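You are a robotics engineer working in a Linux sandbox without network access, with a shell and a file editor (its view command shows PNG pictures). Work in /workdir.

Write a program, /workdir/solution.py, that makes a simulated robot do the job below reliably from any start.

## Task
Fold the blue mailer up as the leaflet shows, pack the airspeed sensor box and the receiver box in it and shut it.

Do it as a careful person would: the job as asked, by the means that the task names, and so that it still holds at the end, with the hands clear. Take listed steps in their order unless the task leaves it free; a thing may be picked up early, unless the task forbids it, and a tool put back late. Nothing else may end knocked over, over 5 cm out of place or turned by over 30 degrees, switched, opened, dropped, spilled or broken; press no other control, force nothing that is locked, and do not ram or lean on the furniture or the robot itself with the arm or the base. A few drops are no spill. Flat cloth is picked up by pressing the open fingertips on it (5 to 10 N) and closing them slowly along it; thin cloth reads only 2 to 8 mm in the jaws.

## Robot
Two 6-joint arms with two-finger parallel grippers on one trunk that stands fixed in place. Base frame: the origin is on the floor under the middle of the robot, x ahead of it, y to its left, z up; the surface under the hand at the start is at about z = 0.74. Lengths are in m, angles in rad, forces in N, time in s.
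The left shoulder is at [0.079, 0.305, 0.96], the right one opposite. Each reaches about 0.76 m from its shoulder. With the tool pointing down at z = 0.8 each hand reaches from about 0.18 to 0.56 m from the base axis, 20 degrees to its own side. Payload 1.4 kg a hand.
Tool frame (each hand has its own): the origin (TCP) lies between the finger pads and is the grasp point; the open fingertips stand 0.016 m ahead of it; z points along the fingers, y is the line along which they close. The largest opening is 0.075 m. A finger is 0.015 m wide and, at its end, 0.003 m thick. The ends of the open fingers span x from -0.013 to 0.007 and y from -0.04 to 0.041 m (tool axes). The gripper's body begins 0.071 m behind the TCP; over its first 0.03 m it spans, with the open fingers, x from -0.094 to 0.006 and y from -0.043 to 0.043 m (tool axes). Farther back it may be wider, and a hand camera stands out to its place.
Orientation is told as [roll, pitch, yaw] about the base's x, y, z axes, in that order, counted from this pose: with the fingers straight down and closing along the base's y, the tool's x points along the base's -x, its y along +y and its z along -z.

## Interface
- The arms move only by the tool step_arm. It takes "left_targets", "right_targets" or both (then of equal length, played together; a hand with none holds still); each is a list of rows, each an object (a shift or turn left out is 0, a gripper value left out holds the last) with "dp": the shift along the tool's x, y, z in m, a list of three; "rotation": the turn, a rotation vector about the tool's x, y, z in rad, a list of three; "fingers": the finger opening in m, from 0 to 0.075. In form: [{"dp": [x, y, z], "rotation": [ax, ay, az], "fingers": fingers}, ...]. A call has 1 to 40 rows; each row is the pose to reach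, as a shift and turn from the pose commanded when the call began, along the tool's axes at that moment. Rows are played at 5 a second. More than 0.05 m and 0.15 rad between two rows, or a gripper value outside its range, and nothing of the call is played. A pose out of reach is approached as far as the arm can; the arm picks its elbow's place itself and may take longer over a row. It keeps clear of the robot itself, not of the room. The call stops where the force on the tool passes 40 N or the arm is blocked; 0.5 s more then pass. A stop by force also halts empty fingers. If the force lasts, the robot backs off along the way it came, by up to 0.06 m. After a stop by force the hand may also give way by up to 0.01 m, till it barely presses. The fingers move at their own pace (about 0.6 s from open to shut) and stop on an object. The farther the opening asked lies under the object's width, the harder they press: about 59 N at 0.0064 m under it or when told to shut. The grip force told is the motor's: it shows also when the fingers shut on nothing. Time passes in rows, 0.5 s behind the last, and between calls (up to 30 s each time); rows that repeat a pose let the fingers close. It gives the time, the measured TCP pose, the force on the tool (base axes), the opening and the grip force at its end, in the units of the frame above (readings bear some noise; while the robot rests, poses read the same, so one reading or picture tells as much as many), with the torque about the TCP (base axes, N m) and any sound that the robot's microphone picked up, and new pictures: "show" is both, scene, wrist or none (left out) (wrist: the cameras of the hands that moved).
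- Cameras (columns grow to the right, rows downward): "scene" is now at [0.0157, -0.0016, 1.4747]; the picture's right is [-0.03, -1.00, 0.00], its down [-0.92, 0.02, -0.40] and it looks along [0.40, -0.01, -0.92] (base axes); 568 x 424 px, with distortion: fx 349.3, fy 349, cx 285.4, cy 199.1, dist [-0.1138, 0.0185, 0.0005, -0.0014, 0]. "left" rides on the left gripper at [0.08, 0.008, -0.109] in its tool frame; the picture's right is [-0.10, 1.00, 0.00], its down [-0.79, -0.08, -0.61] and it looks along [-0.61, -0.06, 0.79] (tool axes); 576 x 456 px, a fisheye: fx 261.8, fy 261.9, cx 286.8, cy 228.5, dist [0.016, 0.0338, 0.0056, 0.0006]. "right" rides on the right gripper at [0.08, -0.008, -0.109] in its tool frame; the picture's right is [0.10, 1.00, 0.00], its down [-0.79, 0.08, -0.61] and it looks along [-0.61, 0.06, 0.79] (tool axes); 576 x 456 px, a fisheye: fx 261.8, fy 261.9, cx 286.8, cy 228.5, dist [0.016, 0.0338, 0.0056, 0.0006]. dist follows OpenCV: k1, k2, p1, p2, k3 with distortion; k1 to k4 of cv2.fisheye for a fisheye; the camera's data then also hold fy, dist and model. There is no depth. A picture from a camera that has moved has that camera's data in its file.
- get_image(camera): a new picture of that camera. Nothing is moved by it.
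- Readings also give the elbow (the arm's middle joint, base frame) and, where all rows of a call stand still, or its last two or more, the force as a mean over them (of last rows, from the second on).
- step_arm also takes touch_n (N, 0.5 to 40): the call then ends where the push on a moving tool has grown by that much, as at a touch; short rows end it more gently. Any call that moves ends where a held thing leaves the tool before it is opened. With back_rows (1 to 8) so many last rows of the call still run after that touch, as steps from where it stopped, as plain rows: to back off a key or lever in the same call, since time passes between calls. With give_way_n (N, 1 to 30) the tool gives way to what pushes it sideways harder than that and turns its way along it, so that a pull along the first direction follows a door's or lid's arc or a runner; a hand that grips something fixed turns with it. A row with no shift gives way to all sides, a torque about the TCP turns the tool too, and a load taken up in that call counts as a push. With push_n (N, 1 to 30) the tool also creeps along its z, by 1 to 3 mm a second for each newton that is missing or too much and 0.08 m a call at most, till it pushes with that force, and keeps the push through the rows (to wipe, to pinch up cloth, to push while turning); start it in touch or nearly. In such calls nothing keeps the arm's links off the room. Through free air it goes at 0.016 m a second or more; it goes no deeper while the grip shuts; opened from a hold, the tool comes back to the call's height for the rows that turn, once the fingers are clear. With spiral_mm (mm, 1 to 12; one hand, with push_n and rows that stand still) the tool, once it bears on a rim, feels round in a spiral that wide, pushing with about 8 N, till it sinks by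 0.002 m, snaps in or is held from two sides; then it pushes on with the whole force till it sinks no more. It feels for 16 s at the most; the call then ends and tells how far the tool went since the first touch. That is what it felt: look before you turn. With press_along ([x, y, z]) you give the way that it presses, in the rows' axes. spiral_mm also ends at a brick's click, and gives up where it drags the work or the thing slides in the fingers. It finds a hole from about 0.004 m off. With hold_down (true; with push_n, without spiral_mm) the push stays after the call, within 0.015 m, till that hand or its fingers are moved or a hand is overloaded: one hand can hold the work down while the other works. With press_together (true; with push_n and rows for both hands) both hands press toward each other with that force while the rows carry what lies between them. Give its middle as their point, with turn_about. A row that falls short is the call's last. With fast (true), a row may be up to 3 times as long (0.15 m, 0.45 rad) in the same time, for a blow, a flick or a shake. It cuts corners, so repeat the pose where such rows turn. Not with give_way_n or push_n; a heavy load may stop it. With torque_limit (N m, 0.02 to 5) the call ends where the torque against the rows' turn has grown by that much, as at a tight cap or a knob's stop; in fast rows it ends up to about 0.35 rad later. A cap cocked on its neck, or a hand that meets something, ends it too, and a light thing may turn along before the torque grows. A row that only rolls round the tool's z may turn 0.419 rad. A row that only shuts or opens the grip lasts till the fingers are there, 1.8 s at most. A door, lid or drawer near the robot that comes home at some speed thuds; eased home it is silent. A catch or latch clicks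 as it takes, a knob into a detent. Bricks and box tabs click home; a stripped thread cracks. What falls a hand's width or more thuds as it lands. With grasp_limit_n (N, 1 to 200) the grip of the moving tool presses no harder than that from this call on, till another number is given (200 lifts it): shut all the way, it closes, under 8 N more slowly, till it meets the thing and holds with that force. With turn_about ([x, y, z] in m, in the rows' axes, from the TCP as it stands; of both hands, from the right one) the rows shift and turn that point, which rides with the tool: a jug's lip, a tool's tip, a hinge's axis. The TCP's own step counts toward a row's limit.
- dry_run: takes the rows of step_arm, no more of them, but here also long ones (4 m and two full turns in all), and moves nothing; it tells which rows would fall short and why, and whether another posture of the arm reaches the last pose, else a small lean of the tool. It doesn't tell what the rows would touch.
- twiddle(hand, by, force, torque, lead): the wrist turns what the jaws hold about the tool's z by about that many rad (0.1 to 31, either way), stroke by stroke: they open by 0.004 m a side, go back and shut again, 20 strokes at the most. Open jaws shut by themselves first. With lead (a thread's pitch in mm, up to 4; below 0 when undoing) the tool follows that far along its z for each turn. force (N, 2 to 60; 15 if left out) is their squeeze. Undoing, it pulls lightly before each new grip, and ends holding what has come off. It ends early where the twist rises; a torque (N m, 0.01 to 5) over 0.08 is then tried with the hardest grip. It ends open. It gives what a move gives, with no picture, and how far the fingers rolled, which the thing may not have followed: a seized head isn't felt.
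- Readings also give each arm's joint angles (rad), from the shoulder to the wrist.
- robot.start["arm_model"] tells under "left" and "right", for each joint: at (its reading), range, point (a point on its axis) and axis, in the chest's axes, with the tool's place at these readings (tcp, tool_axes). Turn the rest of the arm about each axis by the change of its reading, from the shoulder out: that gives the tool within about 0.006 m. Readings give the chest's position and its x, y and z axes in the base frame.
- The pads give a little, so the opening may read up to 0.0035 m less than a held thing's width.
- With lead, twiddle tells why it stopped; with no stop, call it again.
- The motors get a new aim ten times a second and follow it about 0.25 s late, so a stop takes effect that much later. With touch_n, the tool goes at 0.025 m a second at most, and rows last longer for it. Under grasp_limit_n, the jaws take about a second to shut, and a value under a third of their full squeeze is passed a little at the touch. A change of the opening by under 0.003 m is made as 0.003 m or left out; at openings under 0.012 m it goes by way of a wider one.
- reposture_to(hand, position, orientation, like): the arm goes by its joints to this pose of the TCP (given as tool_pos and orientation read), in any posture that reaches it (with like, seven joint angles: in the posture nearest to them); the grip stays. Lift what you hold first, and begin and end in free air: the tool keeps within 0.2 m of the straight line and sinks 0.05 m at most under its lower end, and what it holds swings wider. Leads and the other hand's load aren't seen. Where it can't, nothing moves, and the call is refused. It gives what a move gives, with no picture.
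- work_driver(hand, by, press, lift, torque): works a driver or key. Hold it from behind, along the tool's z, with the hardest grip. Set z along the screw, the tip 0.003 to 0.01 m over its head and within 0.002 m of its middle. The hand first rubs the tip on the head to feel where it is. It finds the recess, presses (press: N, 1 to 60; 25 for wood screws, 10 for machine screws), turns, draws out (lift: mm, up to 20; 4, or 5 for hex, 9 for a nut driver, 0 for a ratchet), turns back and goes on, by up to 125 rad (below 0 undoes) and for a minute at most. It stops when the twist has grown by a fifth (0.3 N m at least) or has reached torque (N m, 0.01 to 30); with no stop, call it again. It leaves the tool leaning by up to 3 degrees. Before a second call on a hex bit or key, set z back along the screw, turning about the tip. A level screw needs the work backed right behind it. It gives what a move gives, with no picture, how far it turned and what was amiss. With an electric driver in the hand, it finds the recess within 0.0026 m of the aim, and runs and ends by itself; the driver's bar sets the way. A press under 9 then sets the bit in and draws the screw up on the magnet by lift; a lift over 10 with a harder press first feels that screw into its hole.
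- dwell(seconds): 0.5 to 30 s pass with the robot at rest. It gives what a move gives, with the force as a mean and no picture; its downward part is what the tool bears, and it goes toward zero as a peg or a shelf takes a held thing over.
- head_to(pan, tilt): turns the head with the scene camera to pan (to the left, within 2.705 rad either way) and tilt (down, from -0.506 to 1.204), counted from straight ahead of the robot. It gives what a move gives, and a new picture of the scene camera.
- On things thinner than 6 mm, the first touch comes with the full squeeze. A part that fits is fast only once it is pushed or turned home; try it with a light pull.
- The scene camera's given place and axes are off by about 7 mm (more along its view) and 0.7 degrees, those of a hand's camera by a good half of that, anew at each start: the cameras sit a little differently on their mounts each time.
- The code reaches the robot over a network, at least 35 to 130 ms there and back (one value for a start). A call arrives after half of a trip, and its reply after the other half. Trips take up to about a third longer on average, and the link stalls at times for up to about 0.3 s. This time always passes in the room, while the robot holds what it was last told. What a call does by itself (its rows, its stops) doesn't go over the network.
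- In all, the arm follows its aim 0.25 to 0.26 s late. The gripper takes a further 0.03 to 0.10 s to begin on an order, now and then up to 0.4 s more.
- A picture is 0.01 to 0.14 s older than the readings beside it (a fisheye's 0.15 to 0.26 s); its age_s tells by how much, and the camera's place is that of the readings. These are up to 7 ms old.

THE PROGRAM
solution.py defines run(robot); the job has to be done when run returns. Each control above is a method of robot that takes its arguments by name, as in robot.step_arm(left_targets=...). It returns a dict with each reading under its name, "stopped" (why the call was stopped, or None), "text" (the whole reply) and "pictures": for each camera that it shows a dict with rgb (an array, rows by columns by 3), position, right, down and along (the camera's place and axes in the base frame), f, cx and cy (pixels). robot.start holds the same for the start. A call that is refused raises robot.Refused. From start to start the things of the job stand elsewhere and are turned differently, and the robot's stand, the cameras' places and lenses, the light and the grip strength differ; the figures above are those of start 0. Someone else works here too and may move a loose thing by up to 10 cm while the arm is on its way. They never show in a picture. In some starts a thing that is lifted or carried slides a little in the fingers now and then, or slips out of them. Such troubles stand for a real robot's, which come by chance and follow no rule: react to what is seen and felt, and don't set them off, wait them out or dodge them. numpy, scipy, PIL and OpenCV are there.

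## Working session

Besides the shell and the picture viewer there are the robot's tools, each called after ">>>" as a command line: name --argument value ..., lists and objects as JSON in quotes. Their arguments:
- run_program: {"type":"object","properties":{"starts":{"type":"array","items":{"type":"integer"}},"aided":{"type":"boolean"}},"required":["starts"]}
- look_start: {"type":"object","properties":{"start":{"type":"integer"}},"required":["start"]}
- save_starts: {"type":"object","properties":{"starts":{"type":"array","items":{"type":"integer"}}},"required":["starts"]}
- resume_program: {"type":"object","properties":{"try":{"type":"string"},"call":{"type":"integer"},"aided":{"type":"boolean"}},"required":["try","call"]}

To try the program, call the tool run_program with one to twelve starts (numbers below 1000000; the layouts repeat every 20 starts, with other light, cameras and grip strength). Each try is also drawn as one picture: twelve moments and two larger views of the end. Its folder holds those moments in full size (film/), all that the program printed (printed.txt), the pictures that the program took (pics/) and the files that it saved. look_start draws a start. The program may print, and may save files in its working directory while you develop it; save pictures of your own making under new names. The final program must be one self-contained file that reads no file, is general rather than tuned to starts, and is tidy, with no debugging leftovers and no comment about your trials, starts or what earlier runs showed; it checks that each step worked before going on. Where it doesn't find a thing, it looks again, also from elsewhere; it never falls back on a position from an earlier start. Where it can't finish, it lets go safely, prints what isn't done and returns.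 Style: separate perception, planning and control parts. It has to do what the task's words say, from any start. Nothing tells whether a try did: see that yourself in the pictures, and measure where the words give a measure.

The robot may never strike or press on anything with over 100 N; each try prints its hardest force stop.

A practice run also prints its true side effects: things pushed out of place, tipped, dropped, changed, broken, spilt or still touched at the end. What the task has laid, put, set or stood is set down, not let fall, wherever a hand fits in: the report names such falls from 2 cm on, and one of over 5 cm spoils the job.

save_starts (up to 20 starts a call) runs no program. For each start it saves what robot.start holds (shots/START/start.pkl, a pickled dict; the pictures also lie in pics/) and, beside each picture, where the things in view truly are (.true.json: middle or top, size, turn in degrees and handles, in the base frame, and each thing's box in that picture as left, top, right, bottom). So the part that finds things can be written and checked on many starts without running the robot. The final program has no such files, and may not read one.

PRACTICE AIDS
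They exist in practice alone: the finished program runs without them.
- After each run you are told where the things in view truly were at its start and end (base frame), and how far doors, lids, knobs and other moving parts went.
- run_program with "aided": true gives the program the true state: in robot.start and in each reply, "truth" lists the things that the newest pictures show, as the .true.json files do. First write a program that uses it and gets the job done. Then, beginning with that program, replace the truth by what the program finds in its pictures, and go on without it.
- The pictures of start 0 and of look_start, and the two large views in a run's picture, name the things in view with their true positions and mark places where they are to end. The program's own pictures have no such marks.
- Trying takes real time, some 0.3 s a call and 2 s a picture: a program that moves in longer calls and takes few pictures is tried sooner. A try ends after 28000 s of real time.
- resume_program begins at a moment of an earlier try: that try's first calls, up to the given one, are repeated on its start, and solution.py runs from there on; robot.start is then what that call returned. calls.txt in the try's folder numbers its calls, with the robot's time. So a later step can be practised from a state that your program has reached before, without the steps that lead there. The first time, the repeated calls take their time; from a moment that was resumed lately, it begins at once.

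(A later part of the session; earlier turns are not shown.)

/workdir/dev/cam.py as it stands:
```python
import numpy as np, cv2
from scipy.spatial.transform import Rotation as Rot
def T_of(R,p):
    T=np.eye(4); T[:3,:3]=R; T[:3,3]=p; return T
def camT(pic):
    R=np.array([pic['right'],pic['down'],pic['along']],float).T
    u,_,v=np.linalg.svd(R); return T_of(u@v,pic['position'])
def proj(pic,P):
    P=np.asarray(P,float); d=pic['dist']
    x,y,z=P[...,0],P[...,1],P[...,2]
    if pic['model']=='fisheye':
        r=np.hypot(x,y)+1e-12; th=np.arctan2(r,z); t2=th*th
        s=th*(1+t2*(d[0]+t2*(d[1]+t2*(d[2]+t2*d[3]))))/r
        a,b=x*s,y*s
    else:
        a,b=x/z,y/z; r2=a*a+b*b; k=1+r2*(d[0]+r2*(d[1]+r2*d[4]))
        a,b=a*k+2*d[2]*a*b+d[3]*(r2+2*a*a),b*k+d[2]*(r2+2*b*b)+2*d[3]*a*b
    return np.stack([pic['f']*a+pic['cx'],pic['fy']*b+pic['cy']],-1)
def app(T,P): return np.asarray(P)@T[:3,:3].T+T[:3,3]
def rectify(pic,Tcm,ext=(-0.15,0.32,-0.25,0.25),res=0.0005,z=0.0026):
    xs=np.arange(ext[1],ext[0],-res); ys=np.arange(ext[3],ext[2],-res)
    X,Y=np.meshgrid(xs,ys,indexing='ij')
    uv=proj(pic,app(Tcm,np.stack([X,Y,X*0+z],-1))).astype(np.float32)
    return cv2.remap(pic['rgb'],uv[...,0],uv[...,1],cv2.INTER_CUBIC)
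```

```bash
cd /workdir; ls; ls dev; wc -l dev/*.py; ls runs | tail -5
```

```text
dev
pics
runs
shots
solution.py
start0
tmp
__pycache__
cam.py
geo.py
gripview.py
h.py
kcal.py
lib.py
mock.py
mos.py
ops.py
opt.py
outl.py
stiff.py
tips.py
   24 dev/cam.py
   94 dev/geo.py
   20 dev/gripview.py
   52 dev/h.py
   30 dev/kcal.py
  156 dev/lib.py
   32 dev/mock.py
   10 dev/mos.py
   32 dev/ops.py
   37 dev/opt.py
   47 dev/outl.py
   25 dev/stiff.py
   13 dev/tips.py
  572 total
024_start9
025_start9
026_start9
027_start9
028_start9
```

```bash
cd /workdir; cat dev/lib.py dev/h.py dev/ops.py
```

```text
import numpy as np, cv2, pickle, time
from scipy.spatial.transform import Rotation as Rot
from cam import *
np.set_printoptions(precision=4,suppress=True,linewidth=200)
R0=np.diag([-1.,1,-1])
HANDS=('left','right')
def rpy(o): return Rot.from_euler('xyz',o).as_matrix()@R0
def expm(v): return cv2.Rodrigues(np.asarray(v,float))[0]
def logm(R): return Rot.from_matrix(R).as_rotvec()
def Rx(a): return expm([np.radians(a),0,0])
def Ry(a): return expm([0,np.radians(a),0])
def Rz(a): return expm([0,0,np.radians(a)])
inv=np.linalg.inv
J6=[0,1,3,4,5,6]
class Kin:
    def __init__(s,start,h):
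        m=start['arm_model'][h]
        C=T_of(np.array(start['chest axes']).T,start['chest position'])
        s.at=np.array(m['at'])[J6]; s.pt=app(C,np.array(m['point'])[J6]); ax=np.array(m['axis'])[J6]@C[:3,:3].T
        s.ax=ax/np.linalg.norm(ax,axis=1)[:,None]
        s.lo,s.hi=np.array(m['range'])[J6].T
        u,_,v=np.linalg.svd(np.array(m['tool_axes']).T)
        s.T0=C@T_of(u@v,m['tcp'])
    def chain(s,q):
        R=np.eye(3); t=np.zeros(3); P=[]; A=[]
        for i in range(6):
            P.append(R@s.pt[i]+t); A.append(R@s.ax[i])
            Ri=expm(s.ax[i]*(q[i]-s.at[i]))
            t=t+R@(s.pt[i]-Ri@s.pt[i]); R=R@Ri
        return T_of(R,t)@s.T0,np.array(P),np.array(A)
    def fk(s,q): return s.chain(q)[0]
    def jac(s,q):
        T,P,A=s.chain(q); return T,np.vstack([np.cross(A,T[:3,3]-P).T,A.T])
    def ik(s,T,q,n=40):
        q=np.array(q,float)
        for _ in range(n):
            F,J=s.jac(q); e=np.r_[T[:3,3]-F[:3,3],logm(T[:3,:3]@F[:3,:3].T)]
            if np.abs(e).max()<1e-5: break
            d=np.linalg.solve(J.T@J+1e-5*np.eye(6),J.T@e); q+=d*min(1,0.4/np.abs(d).max())
        return q,np.abs(e).max()
    def margin(s,q): return np.minimum(q-s.lo,s.hi-q).min()
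def read(r,h): return T_of(rpy(r[h+'_orientation']),r[h+'_tool_pos'])
def joints(r,h): return np.array(r[h+'_joint angles'])[J6]
def lerp(A,B,t): return T_of(A[:3,:3]@expm(logm(A[:3,:3].T@B[:3,:3])*t),A[:3,3]+(B[:3,3]-A[:3,3])*t)
def line(A,B,ds=0.03,da=0.12):
    n=int(max(np.linalg.norm(B[:3,3]-A[:3,3])/ds,np.linalg.norm(logm(A[:3,:3].T@B[:3,:3]))/da))+1
    return [lerp(A,B,k/n) for k in range(1,n+1)]
class Rig:
    def __init__(s,robot):
        s.robot=robot; s.r=robot.start; s.log=[]
        s.kin={h:Kin(s.r,h) for h in HANDS}
        s.cmd={h:read(s.r,h) for h in HANDS}
    def play(s,paths,fingers={},hold=1,show='none',tag='',**kw):
        n=max(len(p) for p in paths.values())+hold
        paths={h:list(p)+[p[-1]]*(n-len(p)) for h,p in paths.items()}
        for a in range(0,n,40):
            args={}
            for h,p in paths.items():
                C=inv(s.cmd[h]); rows=[]
                for i,T in enumerate(p[a:a+40]):
                    D=C@T; row=dict(dp=D[:3,3].tolist(),rotation=logm(D[:3,:3]).tolist())
                    if h in fingers:
                        f=fingers[h]; row['fingers']=float(f if np.isscalar(f) else f[min(a+i,len(f)-1)])
                    rows.append(row)
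                args[h+'_targets']=rows; s.cmd[h]=p[a:a+40][-1]
            s.r=r=s.robot.step_arm(**args,show=show if a+40>=n else 'none',**kw)
            s.log.append(dict(r,cmd=dict(s.cmd),tag=tag))
            odd=[l for l in r['text'].split('\n') if 'reach' in l or 'sound' in l or 'stop' in l.lower() or 'heard' in l]
            if odd or r['stopped']:
                print('!!',len(s.log),tag,r['stopped'],odd)
                if r['stopped'] or any('reach' in l for l in odd):
                    raise RuntimeError('stopped')
        return r
    def go(s,h,T,f=None,ds=0.03,da=0.12,**kw):
        return s.play({h:line(s.cmd[h],T,ds,da)},{} if f is None else {h:f},**kw)
    def gojoint(s,h,T,f=None,**kw):
        k=s.kin[h]; q0,_=k.ik(s.cmd[h],joints(s.r,h)); q1,e=k.ik(T,q0)
        if e>1e-3 or k.margin(q1)<0.03: print('unreach',h,q1); return None
        n=int(np.abs(q1-q0).max()/0.1)+1
        while True:
            P=[k.fk(q0+(q1-q0)*i/n) for i in range(n+1)]
            if all(np.linalg.norm(b[:3,3]-a[:3,3])<0.045 and np.linalg.norm(logm(a[:3,:3].T@b[:3,:3]))<0.14 for a,b in zip(P,P[1:])): break
            n+=1
        return s.play({h:P[1:]},{} if f is None else {h:f},**kw)
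    def pic(s,c):
        r=s.robot.get_image(camera=c); r={**s.r,**r}; s.log.append(dict(r,cmd=dict(s.cmd),tag='pic')); return r
    def save(s): pickle.dump((s.robot.start,s.log),open('log.pkl','wb'))
def truth(r,name):
    for t in r.get('truth',[]):
        if t['name']==name: return t
def mailer_T(r):
    t=truth(r,'blue mailer'); return T_of(Rz(t['yaw']+90),[*t['centre'][:2],0.74])
def angles(r):
    return ' '.join(''.join(w[0] for w in t['name'].split()[2:]).upper()+'=%.0f'%t['now'] for t in sorted(r.get('truth',[]),key=lambda t:t['name']) if 'now' in t and 'mailer' in t['name'] and abs(t['now'])>=0.5)
class CRig(Rig):
    """Works in true mailer coordinates with given calibration."""
    def __init__(s,robot,dq,cm,M):
        super().__init__(robot); s.dq={h:np.radians(dq[h]) for h in HANDS}; s.M=M; s.cm=cm
        s.goal={h:s.true(h) for h in HANDS}; s.q={h:joints(s.r,h)+s.dq[h] for h in HANDS}
    def true(s,h,r=None):
        r=r or s.r; k=s.kin[h]; q,_=k.ik(read(r,h),joints(r,h),3); return inv(s.M)@k.fk(q+s.dq[h])
    def tip(s,h): return app(s.true(h),[0,0,0.016])
    def run(s,paths,fingers={},**kw):
        out={}
        for h,P in paths.items():
            k=s.kin[h]; out[h]=[]
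            for T in P:
                q,e=k.ik(s.M@T,s.q[h]); s.q[h]=q
                if e>1e-3 or k.margin(q-s.dq[h])<0.01: raise RuntimeError(f'unreachable {h} {q} {T[:3,3]}')
                out[h].append(k.fk(q-s.dq[h]))
            s.goal[h]=P[-1]
        return s.play(out,fingers,**kw)
    def via(s,h,Ts,f=None,ds=0.03,da=0.12,**kw):
        P=[];A=s.goal[h]
        for T in Ts: P+=line(A,T,ds,da); A=T
        return s.run({h:P},{} if f is None else {h:f},**kw)
def tool(tip,R,at=(0,0,0.016)): return T_of(R,np.array(tip)-R@np.array(at))
DQ9=dict(left=[-1.07,1.11,-0.48,1.7,0.88,-1.41],right=[1.66,-0.39,1.49,-3.17,0.75,-1.73])
CM9=dict(left=[-3.29,1.2,4.28,0.15,-0.08,0.17],right=[-1.28,2.85,2.76,-0.39,-0.25,-0.17])
M9=T_of(Rz(22),[0.315,-0.036,0.74])@T_of(Rz(0.88),[0.0023,0.0026,0])
KP=np.array([80,80,80,12,12,10.])
class W:
    """Waypoint: point `at` of the tool at `p`, attitude R, exerting force F there, opening f."""
    def __init__(s,p,R,F=(0,0,0),at=(0,0,0.012),f=None):
        s.p=np.array(p,float); s.R=R; s.F=np.array(F,float); s.at=np.array(at,float); s.f=f
    @property
    def T(s): return tool(s.p,s.R,s.at)
    def mix(a,b,t):
        pa=app(a.T,b.at)
        return W(pa+(b.p-pa)*t,a.R@expm(logm(a.R.T@b.R)*t),a.F+(b.F-a.F)*t,b.at,b.f if a.f is None or b.f is None else a.f+(b.f-a.f)*t)
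class FRig(CRig):
    def __init__(s,*a):
        super().__init__(*a); s.w={h:W(s.goal[h][:3,3],s.goal[h][:3,:3],at=(0,0,0),f=min(max(s.r[h+'_gripper_width'],0),0.075)) for h in HANDS}
    def expand(s,h,ws,ds,da,df=3):
        P=[];a=s.w[h]
        for b in ws:
            if b.f is None: b.f=a.f
            n=int(max(np.linalg.norm(b.p-app(a.T,b.at))/ds,np.linalg.norm(b.T[:3,3]-a.T[:3,3])/0.035,np.linalg.norm(logm(a.R.T@b.R))/da,np.linalg.norm(b.F-a.F)/df))+1
            P+=[a.mix(b,k/n) for k in range(1,n+1)]; a=b
        return P
    def do(s,ds=0.03,da=0.11,**kw):
        out={};fs={}
        for h in HANDS:
            if h not in kw: continue
            P=s.expand(h,kw.pop(h),ds,da); k=s.kin[h]; out[h]=[]; fs[h]=[w.f for w in P]; q=s.q[h]
            for w in P:
                q,e=k.ik(s.M@w.T,q); T,J=k.jac(q); F=s.M[:3,:3]@w.F
                qc=q-s.dq[h]+J.T@np.r_[F,np.cross(T[:3,:3]@w.at,F)]/KP
                if e>1e-3 or k.margin(qc)<0.01: raise RuntimeError(f'unreachable {h} {q} {w.p}')
                out[h].append(k.fk(qc))
            s.w[h]=P[-1]; s.q[h]=q
        return s.play(out,fs,**kw)
    def rep(s,t,h='right',r=None):
        r=r or s.r; m=truth(r,'blue mailer')
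        print(t,(app(s.true(h),s.w[h].at)*1e3).round(0),r[h+'_ft_force'],angles(r),(('tilt',m['tilt']) if m['tilt'] else '') if m else '')
def cs(a): return np.cos(np.radians(a)),np.sin(np.radians(a))
from geo import *
import glob, os
G9=M9@inv(T_of(Rz(21.9),[0.3153,-0.0361,0.74]))
ST9=pickle.load(open('/workdir/shots/9/start.pkl','rb'))
ABBR={'front wall':'F','back wall':'B','lid':'L','tuck flap':'T'}
for w_,c_ in (('left','l'),('right','r')):
    for k_,v_ in (('outer wall','O'),('wall top','P'),('inner wall','I'),('back ear','BE'),('front ear','FE'),('lid wing','W')): ABBR[w_+' '+k_]=c_+v_
def tang(r): return {ABBR.get(t['name'][12:],t['name']):t['now'] for t in r.get('truth',[]) if 'now' in t and 'mailer' in t['name']}
PIV={'F':(-56.4,0),'B':(56.4,0),'lO':(0,93.2),'rO':(0,-93.2)}
def tpose(r):
    t=truth(r,'blue mailer')
    if not t: return None
    A=[(0,0)];B=[t['centre'][:2]]
    for u in r['truth']:
        n=ABBR.get(u['name'][12:])
        if n in PIV and 'pivot' in u: A.append(PIV[n]); B.append(u['pivot'][:2])
    A=np.array(A)*MM;B=np.array(B); yaw=(t['yaw']+90+90)%180-90
    if len(A)>2:
        a=A-A.mean(0); b=B-B.mean(0); yaw=np.clip(np.degrees(np.arctan2((a[:,0]*b[:,1]-a[:,1]*b[:,0]).sum(),(a*b).sum())),yaw-.5,yaw+.5)
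    R=Rz(yaw); return T_of(R,[*(B.mean(0)-R[:2,:2]@A.mean(0)),0.74])
class Dev(FRig):
    def __init__(s,robot,run=None,call=0):
        st=robot.start; robot.start=ST9; super().__init__(robot,DQ9,CM9,M9); robot.start=st; s.r=st; s.states={}; s.n0=call
        if run:
            s.states={k:v for k,v in pickle.load(open(glob.glob(f'/workdir/runs/{run}*')[0]+'/states.pkl','rb')).items() if k<=call}
            s.cmd,s.w,s.q,s.M,r=s.states[call]; s.cmd=dict(s.cmd); s.w=dict(s.w); s.q=dict(s.q)
            if st['time']==0: s.r=r; robot.resume(r,s.cmd)
    def note(s):
        s.states[s.n0+len(s.log)]=(dict(s.cmd),dict(s.w),dict(s.q),s.M.copy(),{k:v for k,v in s.r.items() if k!='pictures'})
    def save(s):
        super().save(); pickle.dump(s.states,open('states.pkl','wb'))
    def do(s,**kw):
        r=super().do(**kw); s.note(); return r
    def wait(s,t):
        s.r=s.robot.dwell(seconds=t); s.log.append(dict(s.r,tag='dwell',cmd=dict(s.cmd))); s.note()
    def setM(s,M):
        D=inv(M)@s.M; s.M=M
        s.w={h:W(app(D,w.p),D[:3,:3]@w.R,D[:3,:3]@w.F,w.at,w.f) for h,w in s.w.items()}; s.note()
    def sync(s):
        M=tpose(s.r)
        if M is not None: s.setM(G9@M)
    def rep(s,t,h='right',only=None):
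        r=s.r; M=tpose(r); m=truth(r,'blue mailer'); d=''
        if M is not None:
            D=inv(s.M)@G9@M; d=f'box {D[0,3]*1e3:.0f},{D[1,3]*1e3:.0f},{np.degrees(logm(D[:3,:3])[2]):.1f}'+(f" tilt{m['tilt']}" if m['tilt'] else '')
        print(f"{s.n0+len(s.log)} {t} err",((app(s.true(h),s.w[h].at)-s.w[h].p)*1e3).round(1),' '.join(f'{k}={v:.{int(abs(v)<10)}f}' for k,v in sorted(tang(r).items()) if abs(v)>=0.25 and (not only or k in only)),d)
TIP=(0,0,0.012)
def P(h,x,y,z,yaw=0,roll=0,pitch=0,F=(0,0,0),f=None,at=TIP):
    """Waypoint in mm, y counted outward on that hand's side."""
    s=-1 if h=='right' else 1
    return W([x*MM,s*y*MM,z*MM],att(yaw,roll,pitch,h),(F[0],s*F[1],F[2]),(at[0],s*at[1],at[2]),f)
def chk(h,w,a,x0=0.39,y0=0): return reach(h,w.T,x0,y0)+' '+clear(w.T,w.f or 0,a)
from h import *
LOW=(0,0.0375,0.012)   # tip of the outer finger when open
OT={'left':'right','right':'left'}
def up(g,h,dz=0.06,f=None):
    w=g.w[h]; g.do(**{h:[W(w.p,w.R,at=w.at),W(w.p+[0,0,dz],w.R,at=w.at,f=f)]},ds=0.02)
def park(g,h,show='none'):
    w=P(h,-30,230,170,0,25,10,f=0.075); g.do(**{h:[w]},show=show)
def drag(g,x0,y0,yaw=0,pt=(165,110),N=6,tries=3):
    goal=g.want=G9@T_of(Rz(yaw),[x0,y0,0.74])
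    for k in range(tries):
        D=inv(g.M)@goal; ang=np.degrees(logm(D[:3,:3])[2])
        if np.linalg.norm(D[:2,3])<0.007 and abs(ang)<2: break
        ws={}; n=int(abs(ang)/8)+1
        for h in HANDS:
            p=P(h,*pt,2.6).p; ps=[app(lerp(np.eye(4),D,i/n),p) for i in range(n+1)]
            def A(p): return g.M[:3,:3].T@att(0,8,np.interp(app(g.M,p)[0],[0.3,0.6],[0,25]),h)
            d=ps[-1]-p; d*=0.4*N/(np.linalg.norm(d)+0.002); F=np.array([0,0,-N])
            ws[h]=[[W(p+[0,0,0.05],A(p),f=0)],[W(p+[0,0,0.006],A(p)),W(p,A(p),F)],[W(q,A(q),F+d) for q in ps],[W(ps[-1],A(ps[-1]),F),W(ps[-1],A(ps[-1])),W(ps[-1]+[0,0,0.05],A(ps[-1]))]]
        for i,ds in enumerate((0.03,0.012,0.01,0.02)): g.do(**{h:ws[h][i] for h in HANDS},ds=ds,hold=2)
        g.rep('drag'); g.sync()
def hold(g,h,x,y,a,F=14):
    g.do(**{h:[P(h,x,y,60,*a,f=0)]}); g.do(**{h:[P(h,x,y,9,*a),P(h,x,y,2.6,*a),P(h,x,y,2.6,*a,F=(0,0,-F))]},ds=0.015,hold=2)
def pry(g,h,Q,e,L,top,F=2.2,show='none'):
    """Q(d,z,Fin,Fup): waypoint d mm outward; lifts the edge at d=e, L from its hinge, by friction."""
    g.do(**{h:[Q(e+8,12,0,0),Q(e+6,0,0,-3),Q(e+3,0,2,-2),Q(e,0,3.5,-2),Q(e,0,F,-2)]},ds=0.006); g.rep('touch',h)
    ws=[]
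    for a in np.linspace(0,top,int(top*L/57/10)+2)[1:]:
        c,s=cs(a); ws.append(Q(e-L+L*c,L*s,F*c,1.0))
    g.do(**{h:ws},ds=0.03,show=show); g.rep('lift',h)
    g.do(**{h:[Q(e-L+L*c+3,L*s,0,0),Q(e+14,L*s,0,0)]}); g.rep('off',h)
def barc(th,y,r,p,F=1.5,rad=45):
    c,s=cs(th); return P('right',56.4+rad*c+5*s,y,rad*s-3*c+1,0,r,p,F=(-F*s,0,F*c))
```

```bash
cd /workdir; cat dev/geo.py dev/cam.py dev/mock.py dev/opt.py dev/mos.py; cat solution.py
```

```text
from lib import *
from scipy.spatial import ConvexHull
MM=1e-3
def rect(x0,x1,y0,y1): return [(x0,y0),(x1,y0),(x1,y1),(x0,y1)]
def sym(p): return p+[(x,-y) for x,y in p[::-1]]
PAN={}   # name: parent, hinge point, axis, outline
PAN['base']=(None,None,None,rect(-56.4,56.4,-93.2,93.2))
PAN['F']=('base',(-56.4,0),(0,1),sym([(-109.5,0),(-112.4,7),(-119.5,10),(-119.5,90),(-56.4,90)]))
PAN['B']=('base',(56.4,0),(0,-1),rect(56.4,119.3,-90,90))
PAN['L']=('B',(119.3,0),(0,-1),rect(119.3,229.2,-82,82))
PAN['T']=('L',(229.2,0),(0,-1),sym([(229.2,77.6),(268,77.6),(278,75),(285.3,67.6),(288,57.6)]))
for c,s in (('l',1),('r',-1)):
    m=lambda p:[(x,s*y) for x,y in p]
    ear=[(59.6,90),(117.2,90),(115.6,119),(101.2,141.6),(60,141.6)]
    PAN[c+'BE']=('B',(0,s*90),(s,0),m(ear)); PAN[c+'FE']=('F',(0,s*90),(s,0),m([(-x,y) for x,y in ear]))
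    PAN[c+'O']=('base',(0,s*93.2),(s,0),m(rect(-57.2,57.2,93.2,156.3)))
    PAN[c+'P']=(c+'O',(0,s*156.3),(s,0),m(rect(-53.4,53.4,156.3,163)))
    PAN[c+'I']=(c+'P',(0,s*163),(s,0),m([(-53.4,163),(53.4,163),(50.6,223.6),(-50.6,223.6)]))
    PAN[c+'W']=('L',(0,s*82),(s,0),m([(120.4,82),(126.8,100),(135,111.5),(144,120),(156,129),(168.8,136),(204,136),(223,84),(223,82)]))
def frames(a):
    T={}
    for n,(par,p,ax,_) in PAN.items():
        if par is None: T[n]=np.eye(4); continue
        p=np.array([*p,1.3])*MM; R=expm(np.radians(a.get(n,0))*np.array([*ax,0.])); T[n]=T[par]@T_of(R,p-R@p)
    return T
def polys(a):
    T=frames(a); return {n:app(T[n],np.c_[np.array(v[3]),np.full(len(v[3]),1.3)]*MM) for n,v in PAN.items()}
def _grid(o):
    o=np.array(o,np.float32); lo,hi=o.min(0),o.max(0)
    P=[(x,y) for x in np.arange(lo[0],hi[0],4) for y in np.arange(lo[1],hi[1],4) if cv2.pointPolygonTest(o,(float(x),float(y)),False)>0]
    for a,b in zip(o,np.roll(o,-1,0)): P+=list(a+(b-a)*np.linspace(0,1,int(np.linalg.norm(b-a)/2)+2)[:,None])
    return np.c_[np.array(P),np.full(len(P),1.3)]*MM
GRID={n:_grid(v[3]) for n,v in PAN.items()}
def boxp(x0,x1,y0,y1,z0,z1): return np.array([(x,y,z) for x in(x0,x1) for y in(y0,y1) for z in(z0,z1)],float)
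def parts(w):
    w=w*500; o={}
    for s,c in ((1,'+'),(-1,'-')):
        sec=lambda z,x0,x1,t:[(x,s*(w+y),z) for x in(x0,x1) for y in(0,t)]
        o['tip'+c]=np.array(sec(12,-8,3,2.3)+sec(0,-18,4,4))
        o['fin'+c]=np.array(sec(0,-18,4,4)+sec(-12,-29,4,6)+sec(-42,-55,6,17))
        o['root'+c]=np.array(sec(-42,-55,6,17)+sec(-58,-99,7,23)+sec(-72,-99,8,max(43-w,8) if w>16 else 27))
    o['body']=boxp(-94,6,-43,43,-101,-71)
    t=np.arange(8)*np.pi/4; o['motor']=np.array([(-44+33*np.cos(a),33*np.sin(a),z) for a in t for z in(-101,-270)])
    Rc=Ry(-37.7); o['cam']=boxp(-21,21,-21,21,-25,0)@Rc.T+[80,0,-109]
    o['stalk']=np.vstack([boxp(-15,-10,-6,6,-150,-140),boxp(85,90,-6,6,-145,-135)])
    return {k:v*MM for k,v in o.items()}
def clear(T,w,a,lim=0.008,skip=('tip',)):
    Fr=frames(a); out=[]; Ti=inv(T)
    for k,V in parts(w).items():
        if k.startswith(skip): continue
        E=ConvexHull(V).equations
        z=app(T,V)[:,2].min()
        if z<lim and not k.startswith('fin'): out.append((k,'table',z))
        for n in PAN:
            d=(app(Ti@Fr[n],GRID[n])@E[:,:3].T+E[:,3]).max(1).min()-0.0013
            if d<lim: out.append((k,n,d))
    return ' '.join(f'{k}/{n}:{d*1e3:.0f}' for k,n,d in sorted(out,key=lambda o:o[2])[:5])
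def handgap(T1,w1,T2,w2):
    best=(9,)
    for k,V in parts(w1).items():
        P=app(inv(T2)@T1,np.vstack([V]+[(V*t+np.roll(V,s,0)*(1-t)) for s in range(1,len(V)) for t in (.25,.5)]))
        for k2,V2 in parts(w2).items():
            E=ConvexHull(V2).equations; d=(P@E[:,:3].T+E[:,3]).max(1).min(); best=min(best,(round(d*1e3),k,k2)) if len(best)>1 else (round(d*1e3),k,k2)
    return best
def chest(T,w):
    d=9
    for k,V in parts(w).items():
        P=app(T,np.vstack([V]+[(V*t+np.roll(V,s,0)*(1-t)) for s in range(1,len(V)) for t in (.25,.5)]))
        d=min(d,np.hypot(np.maximum(P[:,0]-0.17,0),np.maximum(np.abs(P[:,2]-0.868)-0.028,0)).min())
    return round(d*1e3)
def draw(a,hands,name='tmp/a.png',views=((0,89.9),(0,0),(90,0),(35,30)),S=1000,size=400):
    faces=[(P,(200,110,50)) for P in polys(a).values()]
    for T,w in hands:
        for V in parts(w).values():
            H=ConvexHull(V); faces+=[(app(T,V[f]),(110,110,110)) for f in H.simplices]
    ims=[]
    for az,el in views:
        c,s=cs(az); ce,se=cs(el); f=np.array([c*ce,s*ce,-se]); r=np.array([s,-c,0]); u=np.cross(r,f); im=np.full((size,size,3),255,np.uint8); Z=np.full((size,size),9.)
        yy,xx=np.mgrid[:size,:size]
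        for P,col in faces:
            Q=P-[0,0,0.08]; uv=np.c_[size/2+S*Q@r,size/2-S*Q@u]; d=Q@f; m=np.zeros((size,size),np.uint8); cv2.fillPoly(m,[uv.round().astype(np.int32)],1); m=m>0
            co=np.linalg.lstsq(np.c_[uv,np.ones(len(uv))],d,rcond=None)[0]; D=np.clip(co[0]*xx[m]+co[1]*yy[m]+co[2],d.min(),d.max()); n=np.linalg.svd(P-P.mean(0))[2][2]
            ok=D<Z[m]; iy,ix=yy[m][ok],xx[m][ok]; Z[iy,ix]=D[ok]; im[iy,ix]=np.array(col)*(0.55+0.6*abs(n@[0.3,0.5,0.8]))
        ims.append(im)
    cv2.imwrite(name,np.hstack(ims))
def att(yaw=0,roll=0,pitch=0,h='right'):
    """Right-hand attitude; mirrored for the left. roll>0 leans the hand outward, pitch>0 camera down."""
    s=1 if h=='right' else -1
    return Rz(s*yaw)@Rx(s*roll)@Ry(-pitch)@R0
_st=pickle.load(open('/workdir/shots/9/start.pkl','rb')); KIN={h:Kin(_st,h) for h in HANDS}
def reach(h,T,x0=0.39,y0=0):
    k=KIN[h]; Tb=T_of(np.eye(3),[x0,y0,0.74])@T; s=1 if h=='right' else -1
    q,e=k.ik(Tb,[s*0.5,0.6,1.8,0.6,1.57,0],80)
    m=np.minimum(q-k.lo,k.hi-q); return ('FAIL' if e>1e-3 else f'm{m.min():.2f}(j{m.argmin()+1})')+f' ch{chest(Tb,0)}'
import numpy as np, cv2
from scipy.spatial.transform import Rotation as Rot
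def T_of(R,p):
    T=np.eye(4); T[:3,:3]=R; T[:3,3]=p; return T
def camT(pic):
    R=np.array([pic['right'],pic['down'],pic['along']],float).T
    u,_,v=np.linalg.svd(R); return T_of(u@v,pic['position'])
def proj(pic,P):
    P=np.asarray(P,float); d=pic['dist']
    x,y,z=P[...,0],P[...,1],P[...,2]
    if pic['model']=='fisheye':
        r=np.hypot(x,y)+1e-12; th=np.arctan2(r,z); t2=th*th
        s=th*(1+t2*(d[0]+t2*(d[1]+t2*(d[2]+t2*d[3]))))/r
        a,b=x*s,y*s
    else:
        a,b=x/z,y/z; r2=a*a+b*b; k=1+r2*(d[0]+r2*(d[1]+r2*d[4]))
        a,b=a*k+2*d[2]*a*b+d[3]*(r2+2*a*a),b*k+d[2]*(r2+2*b*b)+2*d[3]*a*b
    return np.stack([pic['f']*a+pic['cx'],pic['fy']*b+pic['cy']],-1)
def app(T,P): return np.asarray(P)@T[:3,:3].T+T[:3,3]
def rectify(pic,Tcm,ext=(-0.15,0.32,-0.25,0.25),res=0.0005,z=0.0026):
    xs=np.arange(ext[1],ext[0],-res); ys=np.arange(ext[3],ext[2],-res)
    X,Y=np.meshgrid(xs,ys,indexing='ij')
    uv=proj(pic,app(Tcm,np.stack([X,Y,X*0+z],-1))).astype(np.float32)
    return cv2.remap(pic['rgb'],uv[...,0],uv[...,1],cv2.INTER_CUBIC)
# local pre-check of solution.py: python dev/mock.py [run call]
import sys,os,runpy,io,contextlib; sys.path.insert(0,'/workdir/dev')
from h import *
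import h as H
class Mock:
    Refused=RuntimeError
    def __init__(s,st):
        s.start=st; s.r=dict(st); s.cmd={h:read(st,h) for h in HANDS}; s.q={h:joints(st,h) for h in HANDS}; s.n=0; s.f={h:st[h+'_gripper_width'] for h in HANDS}
    def step_arm(s,show=None,**kw):
        s.n+=1; worst=(99,); gap=(99,); path={}
        for h in HANDS:
            C=s.cmd[h]; prev=C; path[h]=[]
            for row in kw.get(h+'_targets',[]):
                T=C@T_of(expm(row['rotation']),row['dp']); D=inv(prev)@T; prev=T; s.f[h]=row.get('fingers',s.f[h])
                assert np.linalg.norm(D[:3,3])<0.05 and np.linalg.norm(logm(D[:3,:3]))<0.15,'row too long'
                s.q[h],e=KIN[h].ik(T,s.q[h]); path[h].append((T,s.f[h]))
            for T,f in path[h][::-3]: worst=min(worst,(chest(T,f),h))
            s.cmd[h]=prev; s.r[h+'_tool_pos']=list(prev[:3,3]); s.r[h+'_orientation']=list(Rot.from_matrix(prev[:3,:3]@R0.T).as_euler('xyz')); s.r[h+'_joint angles']=list(np.insert(s.q[h],2,0))
        n=max(map(len,path.values()))
        for i in range(n-1,-1,-4):
            a,b=[path[h][i] if path[h] else (s.cmd[h],s.f[h]) for h in HANDS]
            if np.linalg.norm(a[0][:3,3]-b[0][:3,3])<0.25: gap=min(gap,handgap(*a,*b))
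        if worst[0]<8 or gap[0]<12: print('WARN call',s.n,'chest',worst,'hands',gap,file=sys.stderr)
        s.r=dict(s.r,time=s.r['time']+0.2*n+0.5,text='',stopped=None); return s.r
    def dwell(s,seconds): s.n+=1; s.r=dict(s.r,time=s.r['time']+seconds); return s.r
    def resume(s,r,cmd): s.r=dict(r); s.cmd=dict(cmd); s.q={h:joints(r,h) for h in HANDS}; s.f={h:r[h+'_gripper_width'] for h in HANDS}
st=dict(ST9,truth=pickle.load(open('/workdir/runs/016_start9/log.pkl','rb'))[0]['truth'])
os.chdir('/workdir/tmp'); m=Mock(st)
import ops
H.Dev.sync=lambda s:s.setM(getattr(s,'want',s.M))
with contextlib.redirect_stdout(io.StringIO()): runpy.run_path('/workdir/solution.py')['run'](m)
print('mock ok',m.n,'calls',round(m.r['time']-st['time']),'s')
from h import *
from functools import lru_cache
from scipy.optimize import minimize
@lru_cache(None)
def hulls(w):
    o=[]
    for k,V in parts(w).items():
        E=np.unique(ConvexHull(V).equations.round(6),axis=0)
        S=np.unique(np.vstack([V]+[(V*t+np.roll(V,s,0)*(1-t)) for s in range(1,len(V)) for t in (.25,.5)]).round(3),axis=0)
        o.append((k,V,E,S[::3]))
    return o
def cloud(a,drop=()):
    Fr=frames(a); return np.vstack([app(Fr[n],GRID[n])[::2] for n in PAN if n not in drop and (n=='base' or app(Fr[n],GRID[n])[:,2].max()>0.004)])
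def score(h,w,C,x0,y0,other=None,finw=2.5,detail=False):
    T=w.T; Q=app(inv(T),C); Tb=T_of(np.eye(3),[x0,y0,0.74])@T; v={}
    for k,V,E,S in hulls(w.f or 0):
        if k.startswith('tip'): continue
        fin=k.startswith('fin'); d=(Q@E[:,:3].T+E[:,3]).max(1).min()-0.0013
        v[k]=min(d,app(T,V)[:,2].min())*1e3*(finw if fin else 1)+(6 if fin else 0)
        Pb=app(Tb,S); v['ch'+k]=np.hypot(np.maximum(Pb[:,0]-0.17,0),np.maximum(np.abs(Pb[:,2]-0.868)-0.028,0)).min()*1e3-10
        if other is not None: v['o'+k]=(app(inv(T),other)@E[:,:3].T+E[:,3]).max(1).min()*1e3-10
    k=KIN[h]; s=1 if h=='right' else -1; q,e=k.ik(Tb,[s*0.5,0.6,1.8,0.6,1.57,0],30); m=np.minimum(q-k.lo,k.hi-q)
    v[f'j{m.argmin()+1}']=m.min()*80-e*1000
    if detail: return ' '.join(f'{k}:{d:.0f}' for k,d in sorted(v.items(),key=lambda t:t[1])[:3])
    return -np.log(np.exp(-np.array(list(v.values()))/3).sum())*3
def handpts(w): return np.vstack([app(w.T,S) for k,V,E,S in hulls(w.f or 0)])
def best(h,p,states,x0=0.39,y0=0,other=None,f=0,at=TIP,seeds=((0,30,0),(45,30,0),(-45,30,0),(90,0,30),(-90,0,-20),(0,10,30)),n=3,drop=()):
    C=np.vstack([cloud(a,drop) for a in states]); O=None if other is None else np.vstack([handpts(o) for o in other]); res=[]
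    for s in seeds:
        r=minimize(lambda x:-score(h,P(h,*p,*x,f=f,at=at),C,x0,y0,O),s,method='Nelder-Mead',options=dict(initial_simplex=np.vstack([s,s+15*np.eye(3)]),xatol=2,fatol=0.3,maxfev=90))
        res.append((r.fun,r.x))
    out=[]
    for fv,x in sorted(res,key=lambda t:t[0]):
        if any(np.abs(x-o).max()<15 for o in out): continue
        out.append(x); print('   ',p,x.round(0),score(h,P(h,*p,*x,f=f,at=at),C,x0,y0,O,detail=True))
        if len(out)>=n: break
    return out[0]
import sys,glob,cv2,numpy as np
# usage: mos.py run cam [last n] : mosaic of a run's pictures
d=sorted(glob.glob(f'/workdir/runs/{sys.argv[1]}*'))[-1]; cam=sys.argv[2]; n=int(sys.argv[3]) if len(sys.argv)>3 else 6
fs=sorted(glob.glob(f'{d}/pics/*_{cam}.png'))[-n:]; ims=[]
for f in fs:
    im=cv2.imread(f)
    if cam=='scene': im=cv2.resize(im[70:290,110:400],None,fx=1.7,fy=1.7,interpolation=cv2.INTER_CUBIC)
    im=(255*(im/255.)**0.7).astype(np.uint8); cv2.putText(im,f[-13:-4],(5,15),0,0.5,(0,255,255)); ims.append(im)
c=min(3,len(ims)); ims+=[ims[0]*0]*(-len(ims)%c)
cv2.imwrite('/workdir/tmp/a.png',np.vstack([np.hstack(ims[i:i+c]) for i in range(0,len(ims),c)]))
import sys; sys.path.insert(0,'/workdir/dev')
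from ops import *
def run(robot):
    g=Dev(robot,'021',17); h='right'
    try:
      x,e=80,141.6
      for yaw,roll,pitch,F,Fz in ((0,5,0,3,1.5),(0,5,0,4,2),(0,5,0,5.5,2.5),(0,4,0,3,1),(0,6.5,0,3.5,2),(0,5,12,3,1.5)):
          o=[]; seq=[(6,0,0,-2),(6,0,0,-Fz),(0,0,F,-Fz),(0,0,F,-Fz),(0,0,F,-Fz),(0,10,F,1)]
          for k in range(10):
            Q=lambda d,z,a,b:P(h,x+2*k-7,e+d+(k%3-1)*1.5,z,yaw,roll,pitch,F=(0,-a,b),at=LOW)
            g.do(right=[Q(10,12,0,0),Q(7,4,0,0)],hold=0)
            g.do(right=[Q(*s) for s in seq],ds=0.03,hold=0); o.append(f"{tang(g.r)['rBE']:.0f}({(app(g.true(h),g.w[h].at)[1]*1e3+e):.0f})")
          print(yaw,roll,pitch,F,Fz,*o)
      g.rep('end')
    finally: g.save()
```

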